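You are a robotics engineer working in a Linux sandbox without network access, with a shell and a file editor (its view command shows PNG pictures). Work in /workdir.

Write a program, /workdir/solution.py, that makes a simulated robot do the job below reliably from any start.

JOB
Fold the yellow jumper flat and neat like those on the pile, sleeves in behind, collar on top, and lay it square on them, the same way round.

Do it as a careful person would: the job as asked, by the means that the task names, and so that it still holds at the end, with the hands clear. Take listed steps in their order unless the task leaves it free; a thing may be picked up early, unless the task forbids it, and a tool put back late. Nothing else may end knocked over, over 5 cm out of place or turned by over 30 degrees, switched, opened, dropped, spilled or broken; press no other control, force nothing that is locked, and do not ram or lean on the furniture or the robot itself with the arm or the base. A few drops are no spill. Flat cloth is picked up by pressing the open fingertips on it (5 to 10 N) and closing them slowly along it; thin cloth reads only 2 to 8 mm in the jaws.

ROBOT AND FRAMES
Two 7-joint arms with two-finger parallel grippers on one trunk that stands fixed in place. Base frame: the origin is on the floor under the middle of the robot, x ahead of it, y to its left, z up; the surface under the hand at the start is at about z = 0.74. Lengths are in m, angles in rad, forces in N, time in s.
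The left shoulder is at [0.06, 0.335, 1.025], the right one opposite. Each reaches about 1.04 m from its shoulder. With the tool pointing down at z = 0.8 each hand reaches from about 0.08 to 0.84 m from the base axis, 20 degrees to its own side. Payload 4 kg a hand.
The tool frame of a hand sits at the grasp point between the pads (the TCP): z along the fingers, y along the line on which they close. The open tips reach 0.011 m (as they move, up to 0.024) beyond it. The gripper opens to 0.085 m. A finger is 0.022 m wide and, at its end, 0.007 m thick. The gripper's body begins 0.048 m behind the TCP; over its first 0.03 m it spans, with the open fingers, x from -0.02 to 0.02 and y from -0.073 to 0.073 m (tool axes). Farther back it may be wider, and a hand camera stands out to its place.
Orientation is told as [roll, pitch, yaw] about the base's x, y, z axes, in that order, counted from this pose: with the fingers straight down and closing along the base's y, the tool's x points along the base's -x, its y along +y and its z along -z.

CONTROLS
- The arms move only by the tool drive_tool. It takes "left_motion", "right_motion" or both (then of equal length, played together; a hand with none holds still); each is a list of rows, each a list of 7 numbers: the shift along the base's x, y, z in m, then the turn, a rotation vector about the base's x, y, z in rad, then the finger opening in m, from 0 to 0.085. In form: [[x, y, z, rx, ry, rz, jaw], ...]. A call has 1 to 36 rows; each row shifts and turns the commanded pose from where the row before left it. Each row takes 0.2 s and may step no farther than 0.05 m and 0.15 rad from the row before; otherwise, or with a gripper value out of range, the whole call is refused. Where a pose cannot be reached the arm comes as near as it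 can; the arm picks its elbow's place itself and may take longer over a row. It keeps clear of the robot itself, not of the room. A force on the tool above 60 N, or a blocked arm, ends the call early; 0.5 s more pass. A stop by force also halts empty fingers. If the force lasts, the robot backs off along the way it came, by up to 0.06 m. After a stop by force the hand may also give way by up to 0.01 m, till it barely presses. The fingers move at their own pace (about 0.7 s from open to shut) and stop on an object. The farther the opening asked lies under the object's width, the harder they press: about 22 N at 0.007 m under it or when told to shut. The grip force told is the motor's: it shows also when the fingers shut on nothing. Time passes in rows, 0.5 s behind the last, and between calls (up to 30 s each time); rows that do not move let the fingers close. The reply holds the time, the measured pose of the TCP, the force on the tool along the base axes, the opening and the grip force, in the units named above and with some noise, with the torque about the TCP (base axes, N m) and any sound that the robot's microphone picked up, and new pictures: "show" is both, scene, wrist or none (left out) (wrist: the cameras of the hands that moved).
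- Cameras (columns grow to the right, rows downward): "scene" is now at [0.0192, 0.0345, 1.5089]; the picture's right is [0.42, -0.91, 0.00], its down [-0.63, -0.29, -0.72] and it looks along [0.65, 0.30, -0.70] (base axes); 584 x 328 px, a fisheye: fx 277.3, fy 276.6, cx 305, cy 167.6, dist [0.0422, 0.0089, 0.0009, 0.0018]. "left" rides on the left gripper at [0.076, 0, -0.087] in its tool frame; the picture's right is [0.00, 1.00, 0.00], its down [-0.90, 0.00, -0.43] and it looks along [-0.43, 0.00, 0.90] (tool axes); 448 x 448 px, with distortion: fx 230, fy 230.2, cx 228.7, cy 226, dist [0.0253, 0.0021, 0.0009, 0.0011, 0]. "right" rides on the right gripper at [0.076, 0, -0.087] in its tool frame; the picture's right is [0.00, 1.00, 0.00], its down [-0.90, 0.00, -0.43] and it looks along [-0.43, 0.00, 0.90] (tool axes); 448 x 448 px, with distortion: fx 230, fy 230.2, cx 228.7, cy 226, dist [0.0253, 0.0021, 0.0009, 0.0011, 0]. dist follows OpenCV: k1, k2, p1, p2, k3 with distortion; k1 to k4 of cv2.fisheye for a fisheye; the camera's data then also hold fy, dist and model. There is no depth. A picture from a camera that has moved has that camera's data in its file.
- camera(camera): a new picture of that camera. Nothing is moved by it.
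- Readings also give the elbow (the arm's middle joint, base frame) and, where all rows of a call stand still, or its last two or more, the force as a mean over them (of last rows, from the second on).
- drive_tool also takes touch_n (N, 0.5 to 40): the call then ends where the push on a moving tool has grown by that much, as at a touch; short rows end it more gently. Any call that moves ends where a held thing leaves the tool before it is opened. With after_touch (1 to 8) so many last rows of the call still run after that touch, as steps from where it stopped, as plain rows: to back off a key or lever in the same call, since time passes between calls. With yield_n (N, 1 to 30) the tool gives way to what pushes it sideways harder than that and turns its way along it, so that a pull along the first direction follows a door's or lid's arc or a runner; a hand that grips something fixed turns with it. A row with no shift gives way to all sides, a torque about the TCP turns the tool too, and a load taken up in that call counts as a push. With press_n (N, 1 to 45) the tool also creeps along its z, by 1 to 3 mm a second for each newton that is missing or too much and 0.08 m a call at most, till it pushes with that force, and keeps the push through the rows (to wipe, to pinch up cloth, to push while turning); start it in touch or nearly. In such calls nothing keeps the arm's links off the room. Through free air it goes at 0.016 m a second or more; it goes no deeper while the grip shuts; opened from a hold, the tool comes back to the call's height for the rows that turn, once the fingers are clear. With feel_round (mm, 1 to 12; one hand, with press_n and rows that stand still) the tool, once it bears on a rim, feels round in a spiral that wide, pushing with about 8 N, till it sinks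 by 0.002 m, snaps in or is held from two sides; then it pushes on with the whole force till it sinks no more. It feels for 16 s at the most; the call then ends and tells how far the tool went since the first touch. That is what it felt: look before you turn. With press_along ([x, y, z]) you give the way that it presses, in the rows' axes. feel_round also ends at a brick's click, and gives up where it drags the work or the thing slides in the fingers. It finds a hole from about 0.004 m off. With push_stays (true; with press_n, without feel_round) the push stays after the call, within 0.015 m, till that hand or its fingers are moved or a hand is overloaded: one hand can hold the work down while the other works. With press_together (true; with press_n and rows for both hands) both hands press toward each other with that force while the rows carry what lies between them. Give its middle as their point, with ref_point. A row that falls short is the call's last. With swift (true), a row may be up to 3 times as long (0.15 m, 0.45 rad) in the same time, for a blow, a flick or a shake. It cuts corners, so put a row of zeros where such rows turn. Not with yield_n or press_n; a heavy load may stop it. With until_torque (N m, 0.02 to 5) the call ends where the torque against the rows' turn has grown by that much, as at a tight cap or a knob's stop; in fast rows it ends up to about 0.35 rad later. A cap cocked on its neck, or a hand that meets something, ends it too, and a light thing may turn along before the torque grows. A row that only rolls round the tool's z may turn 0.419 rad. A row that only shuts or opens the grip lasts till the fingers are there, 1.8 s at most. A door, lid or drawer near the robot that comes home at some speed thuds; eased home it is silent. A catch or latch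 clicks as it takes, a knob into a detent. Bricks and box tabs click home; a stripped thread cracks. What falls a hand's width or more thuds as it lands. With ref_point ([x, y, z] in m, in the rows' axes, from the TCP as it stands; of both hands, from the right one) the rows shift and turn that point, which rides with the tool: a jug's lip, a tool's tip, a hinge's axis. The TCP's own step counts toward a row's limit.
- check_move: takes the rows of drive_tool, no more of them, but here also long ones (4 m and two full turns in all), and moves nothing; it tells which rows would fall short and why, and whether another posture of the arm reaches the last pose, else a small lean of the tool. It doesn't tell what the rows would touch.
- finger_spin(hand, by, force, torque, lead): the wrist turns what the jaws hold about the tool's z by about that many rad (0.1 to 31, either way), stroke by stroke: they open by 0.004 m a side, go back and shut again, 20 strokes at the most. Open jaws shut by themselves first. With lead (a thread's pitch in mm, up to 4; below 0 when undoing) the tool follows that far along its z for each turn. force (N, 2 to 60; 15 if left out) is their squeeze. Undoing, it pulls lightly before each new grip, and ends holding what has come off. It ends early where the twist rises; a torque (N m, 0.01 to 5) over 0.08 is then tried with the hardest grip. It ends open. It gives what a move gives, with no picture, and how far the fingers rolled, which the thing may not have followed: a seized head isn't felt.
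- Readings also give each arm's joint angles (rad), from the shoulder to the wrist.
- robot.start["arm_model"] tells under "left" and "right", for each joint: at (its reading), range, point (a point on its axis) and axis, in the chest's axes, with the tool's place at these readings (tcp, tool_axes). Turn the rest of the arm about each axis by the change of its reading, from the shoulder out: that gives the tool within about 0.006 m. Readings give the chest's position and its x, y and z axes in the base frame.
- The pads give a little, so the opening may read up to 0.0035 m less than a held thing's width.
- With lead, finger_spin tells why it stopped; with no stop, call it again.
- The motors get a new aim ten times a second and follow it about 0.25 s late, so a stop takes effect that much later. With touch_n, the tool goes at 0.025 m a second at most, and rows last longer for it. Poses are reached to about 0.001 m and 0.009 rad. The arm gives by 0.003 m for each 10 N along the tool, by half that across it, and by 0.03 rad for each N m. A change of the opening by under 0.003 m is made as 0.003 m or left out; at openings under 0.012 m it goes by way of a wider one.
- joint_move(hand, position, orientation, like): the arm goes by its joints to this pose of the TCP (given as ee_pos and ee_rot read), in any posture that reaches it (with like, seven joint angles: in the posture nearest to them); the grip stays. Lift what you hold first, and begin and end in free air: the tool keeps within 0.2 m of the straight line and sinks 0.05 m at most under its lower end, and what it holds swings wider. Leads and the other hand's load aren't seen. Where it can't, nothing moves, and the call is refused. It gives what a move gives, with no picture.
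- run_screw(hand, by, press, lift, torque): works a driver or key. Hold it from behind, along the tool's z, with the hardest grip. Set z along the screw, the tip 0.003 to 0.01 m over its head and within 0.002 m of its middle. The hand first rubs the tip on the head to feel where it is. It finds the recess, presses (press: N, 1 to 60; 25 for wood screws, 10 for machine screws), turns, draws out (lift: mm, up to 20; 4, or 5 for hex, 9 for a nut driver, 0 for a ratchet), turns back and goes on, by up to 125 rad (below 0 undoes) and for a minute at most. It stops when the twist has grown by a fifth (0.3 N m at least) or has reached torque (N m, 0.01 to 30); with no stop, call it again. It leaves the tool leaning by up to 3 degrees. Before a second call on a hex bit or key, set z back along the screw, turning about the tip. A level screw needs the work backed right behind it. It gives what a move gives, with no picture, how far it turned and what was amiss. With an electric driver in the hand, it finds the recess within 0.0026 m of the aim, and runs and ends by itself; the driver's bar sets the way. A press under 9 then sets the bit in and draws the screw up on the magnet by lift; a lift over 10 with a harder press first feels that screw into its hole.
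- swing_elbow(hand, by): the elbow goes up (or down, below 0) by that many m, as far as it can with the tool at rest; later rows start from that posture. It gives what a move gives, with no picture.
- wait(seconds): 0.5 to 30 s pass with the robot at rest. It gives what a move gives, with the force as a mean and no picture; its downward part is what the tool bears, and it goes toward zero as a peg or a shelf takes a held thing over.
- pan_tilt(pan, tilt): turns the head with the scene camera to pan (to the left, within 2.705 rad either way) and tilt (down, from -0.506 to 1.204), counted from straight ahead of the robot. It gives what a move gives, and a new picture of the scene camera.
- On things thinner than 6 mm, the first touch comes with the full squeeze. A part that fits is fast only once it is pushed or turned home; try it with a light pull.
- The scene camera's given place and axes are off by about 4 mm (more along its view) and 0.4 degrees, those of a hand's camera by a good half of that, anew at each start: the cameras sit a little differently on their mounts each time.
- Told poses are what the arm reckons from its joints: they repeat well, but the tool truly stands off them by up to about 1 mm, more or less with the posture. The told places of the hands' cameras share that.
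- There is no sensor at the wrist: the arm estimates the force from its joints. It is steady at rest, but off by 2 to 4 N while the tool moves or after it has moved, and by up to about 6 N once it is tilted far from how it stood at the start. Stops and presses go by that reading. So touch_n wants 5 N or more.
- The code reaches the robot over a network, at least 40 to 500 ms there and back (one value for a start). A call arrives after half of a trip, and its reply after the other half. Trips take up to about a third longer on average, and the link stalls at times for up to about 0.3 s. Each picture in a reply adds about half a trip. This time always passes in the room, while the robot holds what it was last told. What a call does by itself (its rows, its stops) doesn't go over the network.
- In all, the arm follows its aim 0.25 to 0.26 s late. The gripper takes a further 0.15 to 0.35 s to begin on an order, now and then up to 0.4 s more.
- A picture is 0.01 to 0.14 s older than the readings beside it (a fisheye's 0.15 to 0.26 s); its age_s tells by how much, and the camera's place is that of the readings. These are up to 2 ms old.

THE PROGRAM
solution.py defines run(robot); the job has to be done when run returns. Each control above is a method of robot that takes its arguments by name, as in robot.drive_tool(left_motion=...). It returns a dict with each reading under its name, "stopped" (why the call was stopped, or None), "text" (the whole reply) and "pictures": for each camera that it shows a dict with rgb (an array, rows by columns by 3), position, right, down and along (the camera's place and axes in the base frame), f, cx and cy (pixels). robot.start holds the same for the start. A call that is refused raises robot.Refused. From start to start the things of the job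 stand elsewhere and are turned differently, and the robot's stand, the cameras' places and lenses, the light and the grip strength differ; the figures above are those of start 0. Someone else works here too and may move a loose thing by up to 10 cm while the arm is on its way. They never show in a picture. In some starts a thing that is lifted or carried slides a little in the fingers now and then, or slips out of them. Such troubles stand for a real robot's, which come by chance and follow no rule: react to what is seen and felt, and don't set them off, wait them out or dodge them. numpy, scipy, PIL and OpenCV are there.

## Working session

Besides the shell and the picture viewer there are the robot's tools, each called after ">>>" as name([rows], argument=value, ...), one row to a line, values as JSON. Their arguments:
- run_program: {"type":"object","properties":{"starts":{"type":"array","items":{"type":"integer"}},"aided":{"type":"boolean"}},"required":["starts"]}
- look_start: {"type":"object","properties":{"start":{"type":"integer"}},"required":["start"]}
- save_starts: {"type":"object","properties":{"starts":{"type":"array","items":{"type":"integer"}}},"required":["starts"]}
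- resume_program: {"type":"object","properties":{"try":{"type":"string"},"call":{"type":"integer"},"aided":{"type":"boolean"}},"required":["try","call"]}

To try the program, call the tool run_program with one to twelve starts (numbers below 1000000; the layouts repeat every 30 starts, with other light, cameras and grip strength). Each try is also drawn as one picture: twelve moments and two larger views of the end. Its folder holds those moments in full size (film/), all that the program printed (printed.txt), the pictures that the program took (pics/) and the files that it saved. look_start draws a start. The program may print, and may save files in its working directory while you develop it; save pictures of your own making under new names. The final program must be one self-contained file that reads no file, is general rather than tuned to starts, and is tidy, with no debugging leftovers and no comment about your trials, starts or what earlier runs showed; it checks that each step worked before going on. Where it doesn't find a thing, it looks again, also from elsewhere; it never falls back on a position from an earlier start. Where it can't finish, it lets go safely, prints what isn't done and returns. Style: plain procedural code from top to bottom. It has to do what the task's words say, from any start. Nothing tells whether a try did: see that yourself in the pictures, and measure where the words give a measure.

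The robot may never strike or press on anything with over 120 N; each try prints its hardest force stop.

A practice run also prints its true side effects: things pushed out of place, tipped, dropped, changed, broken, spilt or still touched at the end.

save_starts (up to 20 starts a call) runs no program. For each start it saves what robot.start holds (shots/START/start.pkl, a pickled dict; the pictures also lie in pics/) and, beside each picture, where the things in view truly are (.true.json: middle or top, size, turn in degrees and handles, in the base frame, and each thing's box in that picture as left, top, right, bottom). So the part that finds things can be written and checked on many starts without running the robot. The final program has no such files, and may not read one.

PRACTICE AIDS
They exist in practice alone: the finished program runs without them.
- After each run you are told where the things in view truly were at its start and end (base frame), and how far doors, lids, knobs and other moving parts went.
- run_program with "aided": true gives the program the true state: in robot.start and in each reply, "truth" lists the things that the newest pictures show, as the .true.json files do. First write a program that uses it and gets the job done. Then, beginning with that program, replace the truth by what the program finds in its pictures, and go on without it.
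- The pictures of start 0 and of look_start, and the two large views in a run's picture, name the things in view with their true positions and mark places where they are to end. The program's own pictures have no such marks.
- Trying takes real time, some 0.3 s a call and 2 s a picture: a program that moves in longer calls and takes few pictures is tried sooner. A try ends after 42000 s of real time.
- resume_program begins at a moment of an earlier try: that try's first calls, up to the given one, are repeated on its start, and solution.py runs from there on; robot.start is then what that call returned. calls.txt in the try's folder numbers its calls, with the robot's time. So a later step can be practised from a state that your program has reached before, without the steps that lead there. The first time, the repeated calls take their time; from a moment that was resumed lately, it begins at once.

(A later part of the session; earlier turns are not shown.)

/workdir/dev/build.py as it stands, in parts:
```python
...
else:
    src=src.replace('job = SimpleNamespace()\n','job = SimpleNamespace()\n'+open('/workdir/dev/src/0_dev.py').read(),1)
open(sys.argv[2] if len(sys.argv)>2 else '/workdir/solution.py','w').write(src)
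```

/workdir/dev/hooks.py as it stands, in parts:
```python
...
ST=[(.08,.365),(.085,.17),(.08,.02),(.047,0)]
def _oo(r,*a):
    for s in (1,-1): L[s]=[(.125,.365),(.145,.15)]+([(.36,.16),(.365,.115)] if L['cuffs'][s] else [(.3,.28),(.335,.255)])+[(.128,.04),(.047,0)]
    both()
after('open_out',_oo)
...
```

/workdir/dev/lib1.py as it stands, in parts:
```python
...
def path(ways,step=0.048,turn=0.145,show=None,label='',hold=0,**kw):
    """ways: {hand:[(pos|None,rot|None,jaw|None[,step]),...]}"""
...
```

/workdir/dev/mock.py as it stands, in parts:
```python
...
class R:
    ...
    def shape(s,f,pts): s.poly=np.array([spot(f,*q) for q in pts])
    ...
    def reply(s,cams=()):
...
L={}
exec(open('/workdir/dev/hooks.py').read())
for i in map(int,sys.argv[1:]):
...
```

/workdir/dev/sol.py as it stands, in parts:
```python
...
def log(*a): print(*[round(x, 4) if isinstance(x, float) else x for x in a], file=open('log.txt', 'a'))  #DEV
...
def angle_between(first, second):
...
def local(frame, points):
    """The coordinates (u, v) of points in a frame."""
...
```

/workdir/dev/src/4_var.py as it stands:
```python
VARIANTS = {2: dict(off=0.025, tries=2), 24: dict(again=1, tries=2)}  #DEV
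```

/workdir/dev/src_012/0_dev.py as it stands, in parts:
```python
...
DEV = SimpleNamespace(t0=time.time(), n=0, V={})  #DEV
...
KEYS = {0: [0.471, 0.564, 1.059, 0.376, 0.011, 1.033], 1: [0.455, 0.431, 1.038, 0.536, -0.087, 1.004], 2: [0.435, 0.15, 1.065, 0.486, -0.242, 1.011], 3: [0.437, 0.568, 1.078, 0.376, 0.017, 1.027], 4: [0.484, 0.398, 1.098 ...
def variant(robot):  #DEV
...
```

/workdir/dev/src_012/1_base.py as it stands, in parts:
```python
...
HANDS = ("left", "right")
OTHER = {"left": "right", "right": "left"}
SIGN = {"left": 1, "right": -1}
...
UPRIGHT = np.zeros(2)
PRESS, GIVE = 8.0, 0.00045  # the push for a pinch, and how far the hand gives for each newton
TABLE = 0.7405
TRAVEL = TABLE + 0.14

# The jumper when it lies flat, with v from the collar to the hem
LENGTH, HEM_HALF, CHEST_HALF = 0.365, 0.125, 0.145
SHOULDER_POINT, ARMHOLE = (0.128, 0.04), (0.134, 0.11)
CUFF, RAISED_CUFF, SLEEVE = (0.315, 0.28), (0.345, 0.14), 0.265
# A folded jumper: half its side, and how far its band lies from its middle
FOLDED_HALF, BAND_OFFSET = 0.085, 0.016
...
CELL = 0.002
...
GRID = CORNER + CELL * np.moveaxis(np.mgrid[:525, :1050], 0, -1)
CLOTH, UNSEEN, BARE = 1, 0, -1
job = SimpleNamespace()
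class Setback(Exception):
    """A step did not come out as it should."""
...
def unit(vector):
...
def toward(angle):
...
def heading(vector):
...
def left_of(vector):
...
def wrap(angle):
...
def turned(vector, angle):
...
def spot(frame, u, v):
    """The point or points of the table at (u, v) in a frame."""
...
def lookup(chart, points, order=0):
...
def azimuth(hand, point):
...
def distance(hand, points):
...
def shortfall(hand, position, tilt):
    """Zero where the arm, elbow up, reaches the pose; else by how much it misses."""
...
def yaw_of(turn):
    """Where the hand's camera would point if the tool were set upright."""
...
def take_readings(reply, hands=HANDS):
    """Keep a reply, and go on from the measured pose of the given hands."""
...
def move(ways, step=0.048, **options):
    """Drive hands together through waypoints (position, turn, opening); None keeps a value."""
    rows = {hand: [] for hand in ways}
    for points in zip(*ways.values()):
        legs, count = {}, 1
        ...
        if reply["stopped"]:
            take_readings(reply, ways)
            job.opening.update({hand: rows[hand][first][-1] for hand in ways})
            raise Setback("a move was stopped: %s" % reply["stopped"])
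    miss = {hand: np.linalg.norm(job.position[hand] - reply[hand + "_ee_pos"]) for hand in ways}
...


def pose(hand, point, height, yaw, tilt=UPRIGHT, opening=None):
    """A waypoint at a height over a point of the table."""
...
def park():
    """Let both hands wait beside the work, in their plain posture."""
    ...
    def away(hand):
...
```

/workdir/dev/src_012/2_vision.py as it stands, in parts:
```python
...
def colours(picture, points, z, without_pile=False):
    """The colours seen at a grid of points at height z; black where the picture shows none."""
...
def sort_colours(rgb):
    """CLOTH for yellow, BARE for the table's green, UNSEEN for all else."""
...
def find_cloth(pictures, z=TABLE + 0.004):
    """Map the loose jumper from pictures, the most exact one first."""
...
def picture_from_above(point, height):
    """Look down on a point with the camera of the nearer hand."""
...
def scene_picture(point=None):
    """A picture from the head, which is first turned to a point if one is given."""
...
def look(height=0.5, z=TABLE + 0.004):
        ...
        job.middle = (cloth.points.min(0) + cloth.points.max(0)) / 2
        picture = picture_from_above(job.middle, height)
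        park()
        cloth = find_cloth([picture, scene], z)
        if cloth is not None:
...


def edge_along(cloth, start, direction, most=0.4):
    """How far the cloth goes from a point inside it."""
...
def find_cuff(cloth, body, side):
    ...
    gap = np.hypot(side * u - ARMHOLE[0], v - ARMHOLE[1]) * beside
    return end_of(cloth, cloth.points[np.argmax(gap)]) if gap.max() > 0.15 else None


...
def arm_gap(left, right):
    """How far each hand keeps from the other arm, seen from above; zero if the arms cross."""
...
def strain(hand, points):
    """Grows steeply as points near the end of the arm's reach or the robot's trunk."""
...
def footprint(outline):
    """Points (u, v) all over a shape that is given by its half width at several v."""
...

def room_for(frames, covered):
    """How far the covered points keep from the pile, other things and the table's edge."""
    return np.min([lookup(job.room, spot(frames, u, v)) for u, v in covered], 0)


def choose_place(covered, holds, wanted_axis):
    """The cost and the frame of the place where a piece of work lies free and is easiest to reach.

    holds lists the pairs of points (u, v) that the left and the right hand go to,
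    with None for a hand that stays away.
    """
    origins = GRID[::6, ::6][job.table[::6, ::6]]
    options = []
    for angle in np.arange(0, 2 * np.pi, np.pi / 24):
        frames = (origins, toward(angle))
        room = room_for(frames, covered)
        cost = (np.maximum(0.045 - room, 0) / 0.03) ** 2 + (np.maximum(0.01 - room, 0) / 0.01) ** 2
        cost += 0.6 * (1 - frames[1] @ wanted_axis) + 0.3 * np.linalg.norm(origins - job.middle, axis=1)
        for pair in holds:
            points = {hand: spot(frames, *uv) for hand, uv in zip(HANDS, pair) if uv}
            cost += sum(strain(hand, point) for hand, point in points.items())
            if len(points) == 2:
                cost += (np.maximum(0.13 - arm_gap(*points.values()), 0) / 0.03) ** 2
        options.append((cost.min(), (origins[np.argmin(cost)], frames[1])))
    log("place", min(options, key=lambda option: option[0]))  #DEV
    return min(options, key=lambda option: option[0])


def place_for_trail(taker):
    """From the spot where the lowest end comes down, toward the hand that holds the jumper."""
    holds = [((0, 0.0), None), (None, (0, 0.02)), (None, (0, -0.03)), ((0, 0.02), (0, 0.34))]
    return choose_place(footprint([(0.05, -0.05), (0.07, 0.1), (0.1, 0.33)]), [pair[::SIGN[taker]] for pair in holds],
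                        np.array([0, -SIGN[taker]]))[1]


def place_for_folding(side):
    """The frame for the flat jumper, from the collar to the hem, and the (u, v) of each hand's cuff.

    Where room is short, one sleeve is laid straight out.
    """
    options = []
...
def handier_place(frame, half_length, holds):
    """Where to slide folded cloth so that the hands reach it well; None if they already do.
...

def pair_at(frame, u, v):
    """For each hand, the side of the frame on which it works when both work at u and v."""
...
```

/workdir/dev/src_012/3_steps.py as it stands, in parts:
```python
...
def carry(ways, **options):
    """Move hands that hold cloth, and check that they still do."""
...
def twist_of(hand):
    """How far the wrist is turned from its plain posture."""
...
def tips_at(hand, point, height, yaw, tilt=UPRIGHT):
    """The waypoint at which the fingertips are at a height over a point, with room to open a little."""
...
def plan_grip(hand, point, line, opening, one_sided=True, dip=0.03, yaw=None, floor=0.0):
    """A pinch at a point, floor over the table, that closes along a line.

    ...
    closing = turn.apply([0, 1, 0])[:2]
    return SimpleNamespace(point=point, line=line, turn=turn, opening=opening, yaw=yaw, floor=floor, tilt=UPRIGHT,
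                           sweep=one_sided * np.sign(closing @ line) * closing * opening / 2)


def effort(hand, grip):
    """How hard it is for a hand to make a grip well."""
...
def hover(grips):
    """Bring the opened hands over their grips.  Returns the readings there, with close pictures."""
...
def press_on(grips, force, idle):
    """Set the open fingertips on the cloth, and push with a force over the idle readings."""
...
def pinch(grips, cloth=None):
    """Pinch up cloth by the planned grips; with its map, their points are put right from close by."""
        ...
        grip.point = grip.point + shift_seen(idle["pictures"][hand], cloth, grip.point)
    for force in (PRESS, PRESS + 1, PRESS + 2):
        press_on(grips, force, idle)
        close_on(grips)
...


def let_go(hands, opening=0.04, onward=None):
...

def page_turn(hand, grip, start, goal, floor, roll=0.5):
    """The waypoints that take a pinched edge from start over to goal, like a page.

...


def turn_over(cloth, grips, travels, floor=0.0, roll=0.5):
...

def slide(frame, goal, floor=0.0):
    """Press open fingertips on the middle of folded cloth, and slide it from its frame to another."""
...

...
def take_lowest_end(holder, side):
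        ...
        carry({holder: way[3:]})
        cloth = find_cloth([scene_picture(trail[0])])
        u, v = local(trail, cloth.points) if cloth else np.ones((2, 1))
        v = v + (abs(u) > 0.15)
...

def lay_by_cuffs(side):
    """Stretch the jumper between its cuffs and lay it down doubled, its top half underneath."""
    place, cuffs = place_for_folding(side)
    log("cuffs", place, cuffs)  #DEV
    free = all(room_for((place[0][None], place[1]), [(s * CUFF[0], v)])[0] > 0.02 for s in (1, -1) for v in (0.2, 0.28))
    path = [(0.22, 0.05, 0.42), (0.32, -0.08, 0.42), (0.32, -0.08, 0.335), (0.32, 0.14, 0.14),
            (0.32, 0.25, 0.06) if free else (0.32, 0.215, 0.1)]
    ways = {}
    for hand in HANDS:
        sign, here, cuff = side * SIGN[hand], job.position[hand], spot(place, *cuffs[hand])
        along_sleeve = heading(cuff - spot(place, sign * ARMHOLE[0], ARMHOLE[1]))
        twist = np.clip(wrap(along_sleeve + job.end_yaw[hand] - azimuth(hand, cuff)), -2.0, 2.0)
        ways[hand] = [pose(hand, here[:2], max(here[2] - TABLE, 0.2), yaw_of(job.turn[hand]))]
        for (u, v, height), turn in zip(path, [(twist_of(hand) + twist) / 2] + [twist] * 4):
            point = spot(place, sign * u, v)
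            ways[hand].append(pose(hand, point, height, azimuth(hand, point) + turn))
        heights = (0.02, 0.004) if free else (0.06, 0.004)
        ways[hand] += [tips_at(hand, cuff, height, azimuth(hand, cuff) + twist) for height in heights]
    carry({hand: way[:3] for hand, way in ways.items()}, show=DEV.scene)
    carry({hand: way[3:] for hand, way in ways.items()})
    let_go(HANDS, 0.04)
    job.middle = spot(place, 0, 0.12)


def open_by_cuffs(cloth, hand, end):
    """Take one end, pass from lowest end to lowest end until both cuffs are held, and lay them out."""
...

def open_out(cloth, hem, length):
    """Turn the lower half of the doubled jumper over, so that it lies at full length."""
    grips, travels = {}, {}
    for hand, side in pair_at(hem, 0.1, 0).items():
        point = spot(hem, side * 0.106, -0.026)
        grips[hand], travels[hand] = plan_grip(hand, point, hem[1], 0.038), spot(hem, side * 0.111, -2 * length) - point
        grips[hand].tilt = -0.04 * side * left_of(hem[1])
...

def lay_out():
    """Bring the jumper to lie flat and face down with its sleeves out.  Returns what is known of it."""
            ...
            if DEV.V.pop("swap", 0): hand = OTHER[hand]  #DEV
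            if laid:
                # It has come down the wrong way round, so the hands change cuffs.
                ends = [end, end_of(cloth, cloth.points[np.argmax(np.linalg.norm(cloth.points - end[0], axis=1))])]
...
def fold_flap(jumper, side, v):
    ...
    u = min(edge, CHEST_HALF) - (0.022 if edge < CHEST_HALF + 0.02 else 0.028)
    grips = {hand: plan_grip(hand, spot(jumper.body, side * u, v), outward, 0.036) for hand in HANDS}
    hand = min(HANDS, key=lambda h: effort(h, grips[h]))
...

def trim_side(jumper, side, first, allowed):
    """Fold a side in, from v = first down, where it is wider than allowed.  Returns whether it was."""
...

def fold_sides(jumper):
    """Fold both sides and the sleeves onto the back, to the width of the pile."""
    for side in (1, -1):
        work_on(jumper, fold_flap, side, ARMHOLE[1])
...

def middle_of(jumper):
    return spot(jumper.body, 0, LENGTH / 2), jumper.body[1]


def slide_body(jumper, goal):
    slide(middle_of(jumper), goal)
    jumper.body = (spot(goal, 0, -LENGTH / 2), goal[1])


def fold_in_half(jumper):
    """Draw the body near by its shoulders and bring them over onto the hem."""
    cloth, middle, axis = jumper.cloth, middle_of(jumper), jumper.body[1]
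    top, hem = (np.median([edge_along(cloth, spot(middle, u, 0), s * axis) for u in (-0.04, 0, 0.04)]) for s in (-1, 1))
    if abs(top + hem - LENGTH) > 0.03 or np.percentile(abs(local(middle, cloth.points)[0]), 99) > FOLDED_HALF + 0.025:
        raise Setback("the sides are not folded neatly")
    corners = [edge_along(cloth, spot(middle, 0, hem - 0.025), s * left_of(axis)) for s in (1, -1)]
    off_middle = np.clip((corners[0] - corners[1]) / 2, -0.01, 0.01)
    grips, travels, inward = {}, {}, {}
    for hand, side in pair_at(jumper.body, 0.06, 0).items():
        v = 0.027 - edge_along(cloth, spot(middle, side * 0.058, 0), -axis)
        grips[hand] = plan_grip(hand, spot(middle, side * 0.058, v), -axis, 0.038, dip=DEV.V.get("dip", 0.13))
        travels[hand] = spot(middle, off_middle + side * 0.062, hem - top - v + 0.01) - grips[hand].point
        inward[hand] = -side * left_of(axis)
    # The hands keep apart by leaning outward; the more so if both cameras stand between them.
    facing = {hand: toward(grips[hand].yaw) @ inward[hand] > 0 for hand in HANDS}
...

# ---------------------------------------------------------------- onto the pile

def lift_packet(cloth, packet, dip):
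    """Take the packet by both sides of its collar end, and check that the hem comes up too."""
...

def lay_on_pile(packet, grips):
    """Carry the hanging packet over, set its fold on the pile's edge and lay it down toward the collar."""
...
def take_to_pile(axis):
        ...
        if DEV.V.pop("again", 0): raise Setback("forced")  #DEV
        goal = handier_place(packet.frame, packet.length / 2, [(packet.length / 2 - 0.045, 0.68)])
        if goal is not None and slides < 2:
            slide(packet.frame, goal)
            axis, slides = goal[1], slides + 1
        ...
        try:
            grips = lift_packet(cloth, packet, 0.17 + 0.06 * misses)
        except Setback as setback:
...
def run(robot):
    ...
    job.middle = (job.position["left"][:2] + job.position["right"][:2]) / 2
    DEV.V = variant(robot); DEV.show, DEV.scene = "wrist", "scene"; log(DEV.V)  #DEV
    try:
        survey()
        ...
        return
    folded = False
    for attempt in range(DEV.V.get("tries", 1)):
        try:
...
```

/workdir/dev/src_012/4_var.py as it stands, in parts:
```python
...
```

```bash
cd /workdir/runs; python3 - <<'E'
import cv2,numpy as np,glob
ims=[]
for s,ns in ((44,(43,44,45,46,47)),(54,(44,45,46,47,48))):
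  for n in ns:
    f=glob.glob(f'012_start{s}/{n:03d}_*.png')[0]; im=cv2.imread(f); h,w=im.shape[:2]
    if w>h: im=im[40:300,170:430]
    im=cv2.resize(im,(305,305)); cv2.putText(im,f[9:-4],(4,14),0,.45,(0,0,255),1); ims.append(im)
cv2.imwrite('/workdir/dev/o.png',np.vstack([np.hstack(ims[:5]),np.hstack(ims[5:])]))
E
```

```text
(no output)
```

View /workdir/dev/o.png

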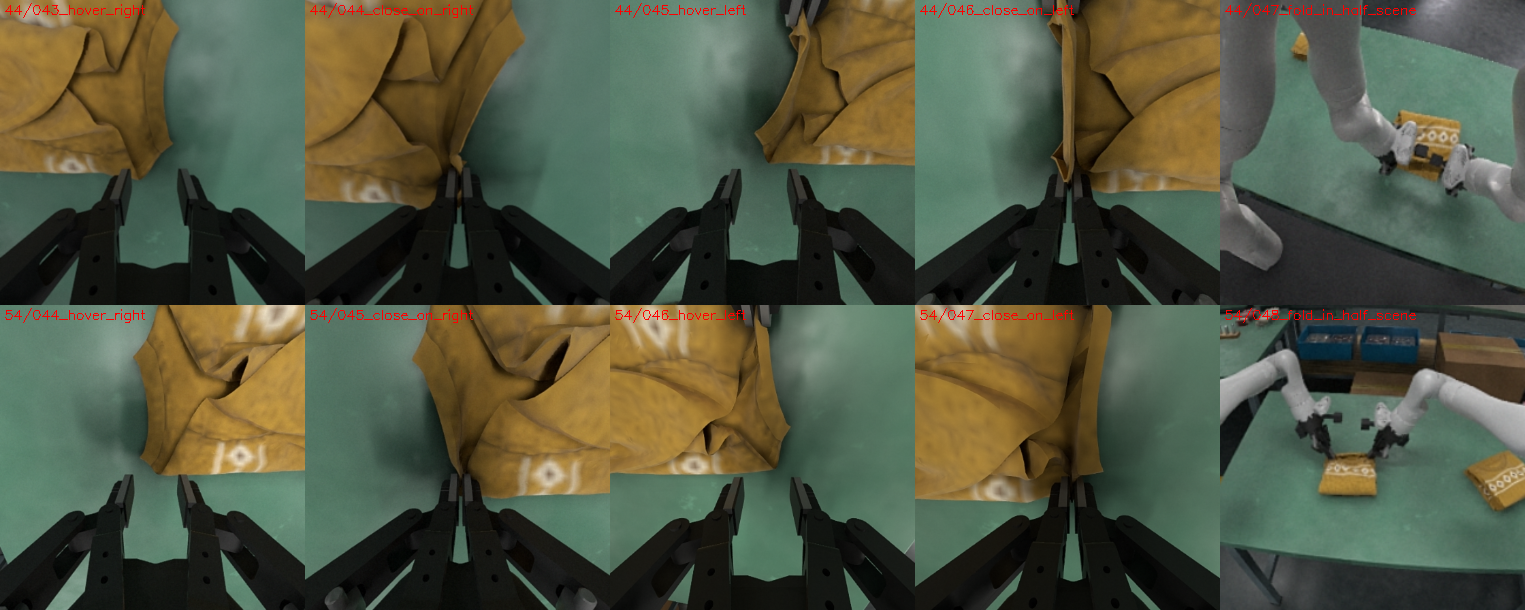

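```bash
cd /workdir/runs; sed -n '/^GRIP l 4.0 lean 0.17/,/^final/p' 012_start35/log.txt | grep -v '  pic' | cut -c1-220 | sed 's/ j\[[^]]*\]//g; s/real=[0-9]* //'; for s in 35 32 37; do grep '^truth' 012_start$s/log.txt | cut -c1-900; done; python3 - <<'E'
import cv2,numpy as np,glob
ims=[]
for s,ns in ((35,(56,57,58,59,60)),(35,(61,62)),(32,(75,76)),(37,(65,))):
  for n in ns:
    f=glob.glob(f'012_start{s}/{n:03d}_*.png')[0]; im=cv2.imread(f); h,w=im.shape[:2]
    if w>h: im=im[20:320,140:440]
    elif 'square' in f: im=im[70:270,128:328]
    im=cv2.resize(im,(305,305),interpolation=cv2.INTER_CUBIC); cv2.putText(im,f[9:-4],(4,14),0,.45,(0,0,255),1); ims.append(im)
cv2.imwrite('/workdir/dev/o.png',np.vstack([np.hstack(ims[:5]),np.hstack(ims[5:])]))
E
```

```text
GRIP l 4.0 lean 0.17 yaw off 0.00 r 7.2 lean 0.17 yaw off 0.00
lift_packet t=367.3  | l [0.457 0.177 0.829] err 0.001 F[-1, 0, 0] gap 4.0/6 | r [0.454 0.036 0.829] err 0.001 F[-1, 3, 0] gap 7.2/28 j[0.2, 0.9, -0.7, 1.4, 0.4, 1.0, -0.
hem left left 0.0
hem left right 0.4375
lay 0.075 0.7 -0.5165
lay_on_pile t=370.8  | l [0.706 0.496 0.992] err 0.002 F[-1, -2, -1] gap 4.0/6 | r [0.636 0.368 0.998] err 0.001 F[-3, 1, -1] gap 6.5/26 j[0.5, 1.2, -0.7, 0.6, 0.0, 0.6, -
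lay_on_pile t=373.0  | l [0.596 0.564 0.826] err 0.002 F[-2, 0, 0] gap 4.0/6 | r [0.521 0.437 0.829] err 0.002 F[-3, 1, 2] gap 6.5/25 j[1.0, 1.2, -0.2, 0.6, 0.2, 0.6, -1.6
let_go t=376.4  | l [0.597 0.563 0.894] err 0.001 F[0, 0, 0] gap 34.9/0 | r [0.52  0.436 0.898] err 0.000 F[-3, 3, 1] gap 35.3/0
park t=381.3  | l [0.33 0.66 1.06] err 0.001 F[0, -1, 0] gap 85.3/0 | r [ 0.328 -0.501  1.06 ] err 0.002 F[-1, 2, -2] gap 85.3/0
square_up t=383.6  | l [0.545 0.466 1.021] err 0.001 F[-3, 0, 0] gap 85.3/0
final [0.006 0.008] -0.1058 overhang 0.0137 [-0.086  0.1   -0.079  0.091]
truth [{'name': 'yellow jumper', 'centre': [0.6, 0.47, 0.81], 'corners': [[0.698, 0.502, 0.81], [0.559, 0.596, 0.796], [0.479, 0.462, 0.792], [0.604, 0.366, 0.812]], 'top_z': 0.841, 'own_corners': [[0.587, 0.537, 0.802], [0.556, 0.476, 0.807], [0.568, 0.507, 0.798], [0.582, 0.445, 0.813]], 'lies_open': 0.21, 'neck': [0.506, 0.493, 0.808]}, {'name': 'folded yellow jumper', 'centre': [0.599, 0.48, 0.778], 'size': [0.184, 0.183, 0.026], 'yaw': 60.0, 'tilt': 0, 'foot_top_z': [0.766, 0.791]}, {'name': 'folded yellow jumper', 'centre': [0.593, 0.478, 0.753], 'size': [0.184, 0.183, 0.026], 'yaw': 58.0, 'tilt': 0, 'foot_top_z': [0.739, 0.767]}, {'name': 'sealed box of size dots', 'centre': [0.27, 0.77, 0.77], 'size': [0.12, 0.09, 0.06], 'yaw': 95.0, 'tilt': 0, 'foot_top_z': [0.74, 0.8]}]
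truth [{'name': 'yellow jumper', 'centre': [0.617, -0.341, 0.808], 'corners': [[0.532, -0.409, 0.811], [0.703, -0.424, 0.803], [0.741, -0.28, 0.799], [0.569, -0.237, 0.802]], 'top_z': 0.839, 'own_corners': [[0.677, -0.416, 0.807], [0.688, -0.309, 0.803], [0.636, -0.386, 0.802], [0.653, -0.317, 0.805]], 'lies_open': 0.21, 'neck': [0.704, -0.363, 0.798]}, {'name': 'folded yellow jumper', 'centre': [0.63, -0.344, 0.778], 'size': [0.184, 0.183, 0.026], 'yaw': -99.0, 'tilt': 0, 'foot_top_z': [0.766, 0.791]}, {'name': 'folded yellow jumper', 'centre': [0.637, -0.337, 0.753], 'size': [0.184, 0.183, 0.026], 'yaw': -102.0, 'tilt': 0, 'foot_top_z': [0.739, 0.767]}]
truth [{'name': 'yellow jumper', 'centre': [0.582, -0.391, 0.807], 'corners': [[0.497, -0.32, 0.806], [0.532, -0.481, 0.806], [0.692, -0.442, 0.793], [0.657, -0.288, 0.803]], 'top_z': 0.837, 'own_corners': [[0.651, -0.42, 0.806], [0.634, -0.345, 0.803], [0.64, -0.401, 0.799], [0.638, -0.369, 0.798]], 'lies_open': 0.21, 'neck': [0.68, -0.368, 0.796]}, {'name': 'folded yellow jumper', 'centre': [0.596, -0.391, 0.778], 'size': [0.184, 0.183, 0.026], 'yaw': -77.0, 'tilt': 0, 'foot_top_z': [0.766, 0.791]}, {'name': 'folded yellow jumper', 'centre': [0.597, -0.37, 0.753], 'size': [0.184, 0.183, 0.026], 'yaw': -79.0, 'tilt': 0, 'foot_top_z': [0.739, 0.767]}, {'name': 'scarf', 'centre': [0.608, -0.8, 0.803], 'corners': [[0.378, -0.887, 0.803], [0.837, -0.907, 0.803], [0.843, -0.719, 0.803], [0.384, -0.699, 0.803]], 'top_z': 0.806, 'own_corners': [[0.837, -0.907, 0.803], [0.843, -0.719, 0.803], [
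```

View /workdir/dev/o.png

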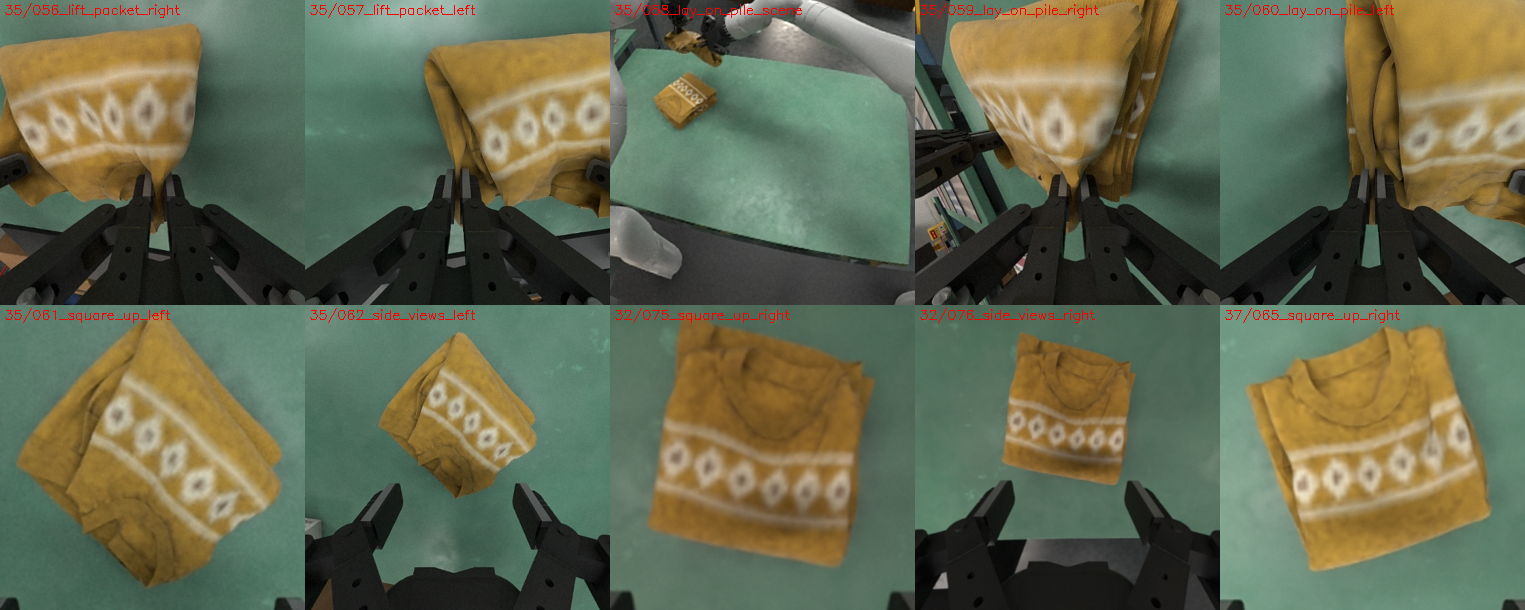

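```bash
cd /workdir/dev; cat > t8.py <<'E'
import sys,re,glob; sys.path.insert(0,'/workdir/dev')
from sol import *
num=lambda l:np.array([float(x) for x in re.findall(r'-?\d+\.\d*',l)])
for d in sorted(glob.glob(f'/workdir/runs/{sys.argv[1]}_*')):
    L=open(d+'/log.txt').read().split('\n'); c=[k for k,l in enumerate(L) if l.startswith('cuffs')]
    if not c: continue
    p=num(L[c[0]]); place=(p[:2],p[2:4]); B=[num(l) for l in L[c[0]:] if l.startswith('body') and 'white' in l]
    if len(B)<2: continue
    a,b=B[:2]; f=lambda q:np.array(local(place,q))
    print(d[-11:],p[:4].round(2),'doubled hem',f(a[:2]+a[4]*a[2:4]).round(3),'crease',f(a[:2]).round(3),'rot %.2f'%angle_between(place[1],-a[2:4]),'| collar',f(b[:2]).round(3),'hem',f(b[:2]+.365*b[2:4]).round(3),'rot %.2f'%angle_between(place[1],b[2:4]), [l[7:26] for l in L if l.startswith('sleeve')])
E
python3 t8.py 012
```

```text
012_start30 [ 0.42  0.5   0.87 -0.5 ] doubled hem [-0.005 -0.028] crease [-0.035  0.186] rot -0.14 | collar [0.02  0.073] hem [-0.071  0.426] rot -0.25 []
012_start32 [0.48 0.06 0.99 0.13] doubled hem [-0.039 -0.024] crease [-0.022  0.187] rot 0.08 | collar [-0.043  0.079] hem [-0.005  0.442] rot 0.10 ['1 [0.246 0.2  ] lef', '-1 [-0.244  0.158] ']
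012_start33 [ 0.35  0.49  0.92 -0.38] doubled hem [0.034 0.002] crease [0.013 0.215] rot -0.10 | collar [0.057 0.091] hem [-0.016  0.449] rot -0.20 []
012_start35 [ 0.65  0.07 -1.    0.  ] doubled hem [-0.028 -0.029] crease [-0.019  0.181] rot 0.04 | collar [-0.032  0.038] hem [-0.018  0.403] rot 0.04 ['1 [0.254 0.209] rig', '-1 [-0.243  0.201] ']
012_start37 [0.46 0.07 1.   0.  ] doubled hem [-0.034 -0.02 ] crease [-0.02   0.189] rot 0.07 | collar [-0.031  0.072] hem [-0.006  0.436] rot 0.07 ['1 [0.235 0.213] lef', '-1 [-0.254  0.184] ']
012_start39 [ 0.51  0.46  0.92 -0.38] doubled hem [-0.019 -0.03 ] crease [-0.014  0.183] rot 0.02 | collar [-0.034  0.064] hem [-0.016  0.428] rot 0.05 ['1 [0.246 0.206] lef', '-1 [-0.24   0.167] ']
012_start40 [0.47 0.19 1.   0.  ] doubled hem [-0.032 -0.024] crease [-0.02   0.185] rot 0.06 | collar [-0.024  0.059] hem [-0.007  0.424] rot 0.05 ['1 [0.247 0.211] lef', '-1 [-0.255  0.186] ']
012_start44 [ 0.64  0.04 -1.    0.  ] doubled hem [-0.032 -0.038] crease [-0.02   0.173] rot 0.06 | collar [-0.023  0.037] hem [-0.011  0.402] rot 0.03 ['1 [0.258 0.21 ] rig', '-1 [-0.252  0.202] ']
012_start45 [ 0.44  0.47  0.87 -0.5 ] doubled hem [-0.012 -0.058] crease [-0.027  0.159] rot -0.07 | collar [0.001 0.046] hem [-0.035  0.409] rot -0.10 ['1 [0.245 0.16 ] lef']
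012_start50 [0.33 0.41 0.99 0.13] doubled hem [-0.027 -0.03 ] crease [-0.012  0.181] rot 0.07 | collar [-0.041  0.074] hem [0.006 0.436] rot 0.13 ['1 [0.252 0.198] lef']
012_start54 [0.46 0.18 1.   0.  ] doubled hem [-0.036 -0.027] crease [-0.021  0.188] rot 0.07 | collar [-0.036  0.076] hem [-0.011  0.44 ] rot 0.07 ['1 [0.257 0.195] lef', '-1 [-0.254  0.163] ']
012_start56 [ 0.45  0.37  0.87 -0.5 ] doubled hem [-0.    -0.054] crease [-0.01   0.165] rot -0.04 | collar [-0.001  0.046] hem [-0.015  0.411] rot -0.04 []
```

```bash
cd /workdir/dev; cat > /tmp/edit.py <<'E'
import re,json,glob
def sub(f,a,b):
    s=open(f).read(); assert s.count(a)==1,(f,a,s.count(a)); open(f,'w').write(s.replace(a,b))
def between(f,a,b,new):
    s=open(f).read(); i=s.index(a); j=s.index(b,i) if b else len(s); open(f,'w').write(s[:i]+new+s[j:])
B,V,S,D='src/1_base.py','src/2_vision.py','src/3_steps.py','src/0_dev.py'
sub(B,'CUFF, RAISED_CUFF, SLEEVE = (0.315, 0.28), (0.345, 0.14), 0.265','CUFF, SLEEVE = (0.315, 0.28), 0.265')
sub(B,'TRAVEL = TABLE + 0.14\n','TRAVEL = TABLE + 0.14\nHAND_ROOM = 0.045  # the free table that a pinch needs beside the cloth\n')
sub(B,'''    rows = {hand: [] for hand in ways}
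''','''    rows, empty = {hand: [] for hand in ways}, all(job.opening[hand] > 0 for hand in ways)
''')
sub(B,'''            take_readings(reply, ways)
            job.opening.update({hand: rows[hand][first][-1] for hand in ways})
''','''            ends = {hand: [(job.position[hand], job.turn[hand], job.opening[hand])] for hand in ways}
            take_readings(reply, ways)
            # Open fingers that come off a push feel as if they had lost something.
            if empty and "left the tool" in reply["stopped"]:
                return move(ends, step, show=show)
            job.opening.update({hand: rows[hand][first][-1] for hand in ways})
''')
sub(V,'if gap.max() > 0.15 else None','if gap.max() > 0.09 else None')
between(V,'def room_for','def pair_at','''def room_for(frames, covered):
    """How far the covered points keep from the pile, other things and the table's edge."""
    return np.min([lookup(job.room, spot(frames, u, v)) for u, v in covered], 0)


def body_footprint(first):
    """The flat body with its collar at v = first, and the room that the fingers need at its sides."""
    return footprint([(SHOULDER_POINT[0], first), (CHEST_HALF + HAND_ROOM, first + ARMHOLE[1]),
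                      (HEM_HALF + HAND_ROOM, first + LENGTH)])


def nearer_strain(frames, touched):
    """The strain of going to some points (u, v), each with the hand that reaches it better."""
    return sum(np.minimum(*(strain(hand, spot(frames, u, v)) for hand in HANDS)) for u, v in touched)


def choose_place(covered, holds, wanted_axis, touched=(), dragged_from=()):
    """The frame of the place where a piece of work lies free and is easiest to reach.

    holds lists the pairs of points (u, v) that the left and the right hand go to, with None for
    a hand that stays away.  Either hand may go to the touched points.
    """
    origins = GRID[::6, ::6][job.table[::6, ::6]]
    route = 0.3 * np.linalg.norm(origins - job.middle, axis=1)
    for start in dragged_from:
        room = np.min([lookup(job.room, start + share * (origins - start)) for share in np.linspace(0.1, 1, 10)], 0)
        route += (np.maximum(min(0.07, lookup(job.room, start[None])[0]) - room, 0) / 0.02) ** 2
    options = []
    for angle in np.arange(0, 2 * np.pi, np.pi / 24):
        frames = (origins, toward(angle))
        room = room_for(frames, covered)
        cost = (np.maximum(0.045 - room, 0) / 0.03) ** 2 + (np.maximum(0.01 - room, 0) / 0.01) ** 2
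        cost += route + 0.6 * (1 - frames[1] @ wanted_axis) + nearer_strain(frames, touched)
        for pair in holds:
            points = {hand: spot(frames, *uv) for hand, uv in zip(HANDS, pair) if uv}
            cost += sum(strain(hand, point) for hand, point in points.items())
            if len(points) == 2:
                cost += (np.maximum(0.13 - arm_gap(*points.values()), 0) / 0.03) ** 2
        options.append((cost.min(), (origins[np.argmin(cost)], frames[1])))
    log("place", min(options, key=lambda option: option[0]))  #DEV
    return min(options, key=lambda option: option[0])[1]


def place_for_trail(taker):
    """From the spot where the lowest end comes down, toward the hand that holds the jumper."""
    holds = [((0, 0.0), None), (None, (0, 0.02)), (None, (0, -0.03)), ((0, 0.02), (0, 0.34))]
    return choose_place(footprint([(0.05, -0.05), (0.07, 0.1), (0.1, 0.33)]), [pair[::SIGN[taker]] for pair in holds],
                        np.array([0, -SIGN[taker]]), dragged_from=(job.middle, job.position[OTHER[taker]][:2]))


def place_for_folding(side):
    """The frame in which the jumper is laid down; opening it out draws its collar to v = 0.07."""
    covered = body_footprint(0.07) + footprint([(HEM_HALF, -0.05), (HEM_HALF, 0.07)])
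    root = np.add(ARMHOLE, (0, 0.05))
    for u, v in footprint([(0.05, 0), (0.025, 0.24)]):
        covered += [spot((root, unit(CUFF - root)), u, v) * [sign, 1] for sign in (1, -1)]
    holds = [((side * u, v), (-side * u, v)) for u, v in (CUFF, (0.32, -0.08))]
    return choose_place(covered, holds, job.pile[1], touched=[(0, -0.02), (0, 0.42), (0.11, 0.38), (-0.11, 0.38)])


def better_place(frame, covered, trouble, turns=(0,)):
    """The frame to which cloth should be slid to be less trouble; None if it lies well enough."""
    shifts = 0.015 * np.mgrid[-40:41, -40:41].reshape(2, -1).T
    margin = min(0.025, room_for((frame[0][None], frame[1]), covered)[0])
    options = []
    for turn in turns:
        frames = (frame[0] + shifts, turned(frame[1], turn))
        room = np.min([room_for((frame[0] + share * shifts, turned(frame[1], share * turn)), covered)
                       for share in np.linspace(0.1, 1, 10)], 0)
        cost = trouble(frames) + 0.4 * np.linalg.norm(shifts, axis=1) + 0.1 * abs(turn) + 50 * np.maximum(margin - room, 0)
        options.append((cost.min(), (frames[0][np.argmin(cost)], frames[1])))
    cost, goal = min(options, key=lambda option: option[0])
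    staying = trouble((frame[0][None], frame[1]))[0]
    log("better", frame, goal, staying, cost)  #DEV
    return goal if cost < staying - 0.15 else None


''')
between(V,'def pair_at',None,'''def sides_at_pile():
    """For each hand, the side of the pile on which it works."""
    side = max((1, -1), key=lambda s: arm_gap(spot(job.pile, s * 0.065, 0), spot(job.pile, -s * 0.065, 0)))
    return {hand: side * SIGN[hand] for hand in HANDS}


''')
sub(S,''', floor=floor, tilt=UPRIGHT,
                           sweep=''',''', floor=floor,
                           sweep=''')
sub(S,'''    for force in (PRESS, PRESS + 1, PRESS + 2):
''','''        span = grip.point + grip.sweep + np.outer([-1, 0, 1], grip.turn.apply([0, 0.03 + grip.opening / 2, 0])[:2])
        if np.abs(local(job.pile, span)).max(0).min() < FOLDED_HALF:
            raise Setback("the pile is in the way")
    for force in (PRESS, PRESS + 1, PRESS + 2):
''')
between(S,'def page_turn','def slide','''def turn_over(cloth, point, goal, opening, dip, floor, roll=0.5):
    """Pinch an edge at a point and turn it over to a goal, floor over the table, like a page.

    The hand rolls forward on the way, so that the edge falls the right way.
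    """
    ahead = unit(goal - point)
    grips = {hand: plan_grip(hand, point, -ahead, opening, dip=dip) for hand in HANDS}
    hand = min(HANDS, key=lambda h: effort(h, grips[h]) + 0.3 * strain(h, goal))
    grip, travel, way = grips[hand], goal - point, []
    pinch({hand: grip}, cloth)
    yaw = yaw_of(grip.turn)
    for angle in (0.6, 1.2, 1.8, 2.4, np.pi):
        share = (1 - np.cos(angle)) / 2
        height = 0.005 + floor * share + DEV.V.get("arc", 0.4) * np.linalg.norm(travel) * np.sin(angle)
        way.append(tips_at(hand, grip.point + share * travel, height, yaw + min(2 * share, 1) * wrap(grip.yaw - yaw),
                           -roll * share * ahead))
    if np.linalg.norm(travel) > 0.2: carry({hand: way[:3]}, show="scene"); way = way[3:]  #DEV
    carry({hand: way})
    let_go([hand], 0.023, {hand: ahead})


''')
between(S,'def lay_by_cuffs','def open_by_cuffs','''def lay_by_cuffs(side):
    """Stretch the jumper between its cuffs and lay it down doubled, its top half underneath."""
    place = place_for_folding(side)
    log("cuffs", place)  #DEV
    path = [(0.24, 0.0, 0.58), (0.32, -0.08, 0.42), (0.32, -0.08, 0.335), (0.32, 0.14, 0.14), (0.32, 0.25, 0.06)]
    ways = {}
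    for hand in HANDS:
        sign, here = side * SIGN[hand], job.position[hand]
        cuff = spot(place, sign * CUFF[0], CUFF[1])
        along_sleeve = heading(cuff - spot(place, sign * ARMHOLE[0], ARMHOLE[1]))
        twist = np.clip(wrap(along_sleeve + job.end_yaw[hand] - azimuth(hand, cuff)), -2.0, 2.0)
        ways[hand] = [pose(hand, here[:2], height, yaw_of(job.turn[hand])) for height in (max(here[2] - TABLE, 0.2), 0.6)]
        for (u, v, height), turn in zip(path, [(twist_of(hand) + twist) / 2] + [twist] * 4):
            point = spot(place, sign * u, v)
            ways[hand].append(pose(hand, point, height, azimuth(hand, point) + turn))
        ways[hand] += [tips_at(hand, cuff, height, azimuth(hand, cuff) + twist) for height in (0.02, 0.004)]
    carry({hand: way[:4] for hand, way in ways.items()}, show=DEV.scene)
    carry({hand: way[4:] for hand, way in ways.items()})
    let_go(HANDS, 0.04)
    job.middle = spot(place, 0, 0.12)


''')
sub(S,'''        cloth = find_cloth([scene_picture(trail[0])])
''','''        cloth, job.middle = find_cloth([scene_picture(trail[0])]), spot(trail, 0, 0.2)
''')
between(S,'def open_out','def lay_out','''def open_out(cloth, hem, length):
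    """Turn the lower half of the doubled jumper over, so that it lies at full length."""
    turn_over(cloth, spot(hem, 0, -0.026), spot(hem, 0, -2 * length), 0.038, DEV.V.get("hemdip", 0.1), 0.0, roll=0.3)


''')
sub(S,'''            if laid:
''','''            if laid and cloth.white.sum() * CELL ** 2 > 0.004:
''')
between(S,'''    grips = {hand: plan_grip(hand, spot(jumper.body, side * u, v), outward''','def trim_side','''    point = spot(jumper.body, side * u, v)
    turn_over(jumper.cloth, point, point - 2 * max(u - fold_line(v), 0.005) * outward, 0.036, 0.03, 0.001)


''')
sub(S,'def fold_sides(jumper):\n    """Fold both sides and the sleeves onto the back, to the width of the pile."""\n','''def middle_of(jumper):
    return spot(jumper.body, 0, LENGTH / 2), jumper.body[1]


def slide_body(jumper, goal):
    slide(middle_of(jumper), goal)
    jumper.body = (spot(goal, 0, -LENGTH / 2), goal[1])


def make_room(jumper):
    """Slide the flat jumper away from whatever lies too near for the fingers."""
    middle, flanks = middle_of(jumper), body_footprint(-LENGTH / 2)
    goal = better_place(middle, np.transpose(local(middle, jumper.cloth.points[::400])),
                        lambda frames: 20 * np.maximum(0.005 - room_for(frames, flanks), 0))
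    if DEV.V.get("room"): goal = (spot(middle, DEV.V["room"], 0), middle[1])  #DEV
    if goal is not None:
        work_on(jumper, slide_body, goal)


def fold_sides(jumper):
    """Fold both sides and the sleeves onto the back, to the width of the pile."""
''')
s=open(S).read(); i=s.rindex('def middle_of'); j=s.index('# ---------------------------------------------------------------- onto the pile')
open(S,'w').write(s[:i]+'''def fold_in_half(jumper):
    """Bring the collar over onto the hem."""
    cloth, middle, axis = jumper.cloth, middle_of(jumper), jumper.body[1]
    top, hem = (np.median([edge_along(cloth, spot(middle, u, 0), s * axis) for u in (-0.04, 0, 0.04)]) for s in (-1, 1))
    if abs(top + hem - LENGTH) > 0.03 or np.percentile(abs(local(middle, cloth.points)[0]), 99) > FOLDED_HALF + 0.025:
        raise Setback("the sides are not folded neatly")
    left, right = (half_widths(jumper, side, np.linspace(0.25, 0.34, 5)).mean() for side in (1, -1))
    depth = DEV.V.get("depth", 0.027)
    v = depth - edge_along(cloth, middle[0], -axis)
    log("top", top, "hem", hem, left, right, v)  #DEV
    turn_over(cloth, spot(middle, 0, v), spot(middle, (left - right) / 2, hem - top - v + 0.01), depth + 0.011, 0.13, 0.006)
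    job.middle = spot(middle, 0, hem / 2)


'''+s[j:])
between(S,'def lift_packet','def lay_on_pile','''def lifting_trouble(frames, half):
    """How hard it is for both hands to take a packet, half as long, by the sides of its collar end."""
    v, points, cost = half - 0.045, {}, 0.2 * (1 - frames[1] @ job.pile[1])
    for hand, side in sides_at_pile().items():
        points[hand] = spot(frames, side * 0.065, v)
        places = np.column_stack([points[hand], np.full(len(points[hand]), TRAVEL)])
        cost += 8 * shortfall(hand, places, -LIFT_DIP * side * left_of(frames[1]))
        cost += 5 * np.maximum(0.32 - distance(hand, points[hand]), 0)
        cost += 20 * np.maximum(-room_for(frames, [(side * (FOLDED_HALF + HAND_ROOM), v + d) for d in (-0.03, 0.02)]), 0)
    return cost + 5 * np.maximum(0.09 - arm_gap(points["left"], points["right"]), 0)


def lift_packet(cloth, packet, dip):
    """Take the packet by both sides of its collar end, and check that the hem comes up too."""
    frame, axis, half = packet.frame, packet.frame[1], packet.length / 2
    sides, grips = sides_at_pile(), {}
    for hand, side in sides.items():
        start, outward = spot(frame, 0, half - 0.045), side * left_of(axis)
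        point = start + (edge_along(cloth, start, outward) - 0.019) * outward
        grips[hand] = plan_grip(hand, point, outward, 0.042, False, dip)
        grips[hand].tilt = -dip * outward
    pinch(grips, cloth)
    lifted = carry({hand: [tips_at(hand, grip.point - 0.04 * axis, 0.06, yaw_of(grip.turn), grip.tilt + 0.15 * axis)]
                    for hand, grip in grips.items()}, show="wrist")
    for hand, grip in grips.items():
        u, v = np.mgrid[-0.03:0:8j, 0.028:0.04:4j]
        corner = grip.point + spot((np.zeros(2), axis), sides[hand] * u, v)
        left = (sort_colours(colours(lifted["pictures"][hand], corner, TABLE + 0.003)) == CLOTH).mean()
        log("hem left", hand, left)  #DEV
        if left > 0.5:
            move({h: [tips_at(h, g.point, 0.008, yaw_of(g.turn), g.tilt)] for h, g in grips.items()})
            raise Setback("the hem has stayed on the table")
    return grips


''')
sub(S,'''        goal = handier_place(packet.frame, packet.length / 2, [(packet.length / 2 - 0.045, 0.68)])
        if goal is not None and slides < 2:
''','''        if DEV.V.get("pat"): pat(packet, DEV.V.pop("pat")); continue  #DEV
        half = packet.length / 2
        goal = better_place(packet.frame, [(u * FOLDED_HALF, v * half) for u in (-1, 0, 1) for v in (-1, 0, 1)],
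                            lambda frames: lifting_trouble(frames, half), 0.1 * np.arange(-9, 10))
        if goal is not None and slides < 3:
''')
sub(S,'0.17 + 0.06 * misses','LIFT_DIP + 0.06 * misses')
sub(B,'HAND_ROOM =','LIFT_DIP = 0.17  # how far the hands lean apart to take up the folded jumper\nHAND_ROOM =')
sub(S,'''            fold_sides(jumper)
            fold_to_packet(jumper)
''','''            make_room(jumper)
            fold_sides(jumper)
            work_on(jumper, fold_in_half, last=True)
''')
sub(S,'''    DEV.V = variant(robot); DEV.show, DEV.scene = "wrist", "scene"; log(DEV.V)  #DEV
''','''    DEV.show, DEV.scene = "wrist", "scene"  #DEV
''')
sub(S,'''    folded = False
''','''    DEV.V = variant(); log(DEV.V)  #DEV
    folded = False
''')
K={}
for i in range(30):
    ts=[]
    for f in glob.glob(f'/workdir/shots/{i}/pics/*.true.json'):
        t=json.load(open(f)); ts+=t['things'] if isinstance(t,dict) else t
    p=max([x for x in ts if 'folded' in x['name']],key=lambda x:x['centre'][2]); K[i]=p['centre'][:2]+[p['yaw']+90]
between(D,'KEYS =',None,f'KEYS = {K}  #DEV\n'+'''def variant():  #DEV
    k = min(KEYS, key=lambda k: np.linalg.norm(job.pile[0] - KEYS[k][:2]) + 0.1 * abs(wrap(heading(job.pile[1]) - np.radians(KEYS[k][2]))))  #DEV
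    return dict(VARIANTS.get(k, {}), layout=k)  #DEV
def heights():  #DEV
    for t in job.reply.get("truth") or []:  #DEV
        if t["name"] == "yellow jumper": log("HEIGHT top %.3f centre %.3f" % (t["top_z"] - TABLE, t["centre"][2] - TABLE))  #DEV
def pat(packet, force):  #DEV
    for u in (-0.025, 0.025):  #DEV
        p = spot(packet.frame, u, 0.028 - packet.length / 2); hand = min(HANDS, key=lambda h: distance(h, packet.frame[0]))  #DEV
        grip = plan_grip(hand, p, left_of(packet.frame[1]), 0.075, False, 0.0, floor=0.008)  #DEV
        press_on({hand: grip}, force, hover({hand: grip})); move({hand: [(None, None, None)] * 4}, show="wrist")  #DEV
        move({hand: [(job.position[hand] + [0, 0, up], None, None) for up in (0.02, 0.08)]})  #DEV
def side_views():  #DEV
    picture_from_above(job.pile[0], 0.3); heights(); log("truth", job.reply.get("truth")); park()  #DEV
    hand = max(HANDS, key=lambda h: distance(h, job.pile[0])); yaw = azimuth(hand, job.pile[0]); p = job.pile[0] - 0.17 * toward(yaw)  #DEV
    move({hand: [pose(hand, p, 0.3, yaw, 1.0 * toward(yaw)), pose(hand, p, 0.09, yaw, 1.15 * toward(yaw)), (None, None, None)]}, show="wrist")  #DEV
    park()  #DEV
''')
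sub(V,'''        picture = picture_from_above(job.middle, height)
''','''        picture = picture_from_above(job.middle, height)
        heights()  #DEV
''')
E
python3 /tmp/edit.py && sed -i 's/^after(.place_for_folding.*/after("place_for_folding",lambda r,*a:L.update(body=r,cuffs={1:False,-1:False}))/' hooks.py && python3 - <<'E'
s=open('/workdir/dev/hooks.py').read()
s=s.replace("def _oo(r,*a):\n","def _oo(r,*a):\n    L['body']=(spot(L['body'],-.02,.07),L['body'][1])\n")
open('/workdir/dev/hooks.py','w').write(s)
E
echo 'VARIANTS = {}  #DEV' > src/4_var.py; python3 build.py dev /workdir/dev/sol.py; (python3 mock.py 0 3 9 15 20 26 8 13 2>&1 | grep -v '^real\|^The j')
```

```text
0 t 307 held 96 far {} near {'open_by_cuffs.press_on pile': 0.002, 'open_by_cuffs.close_on pile': 0.002, 'slide2': 0.36}
3 t 301 held 94 far {} near {'open_by_cuffs.press_on pile': -0.009, 'open_by_cuffs.close_on pile': -0.009, 'slide2': 0.38}
9 t 287 held 95 far {} near {'open_by_cuffs.press_on pile': -0.0, 'open_by_cuffs.close_on pile': -0.0, 'slide2': 0.39}
15 t 308 held 96 far {} near {'open_by_cuffs.press_on pile': -0.004, 'open_by_cuffs.close_on pile': -0.006, 'slide2': 0.35}
20 t 303 held 93 far {'fold_flap.hover': 0.73} near {'slide0': 0.26}
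26 t 300 held 93 far {'fold_flap.hover': 0.728} near {'slide0': 0.29}
8 t 307 held 92 far {} near {'slide0': 0.28}
13 t 309 held 94 far {} near {'slide0': 0.27}
```

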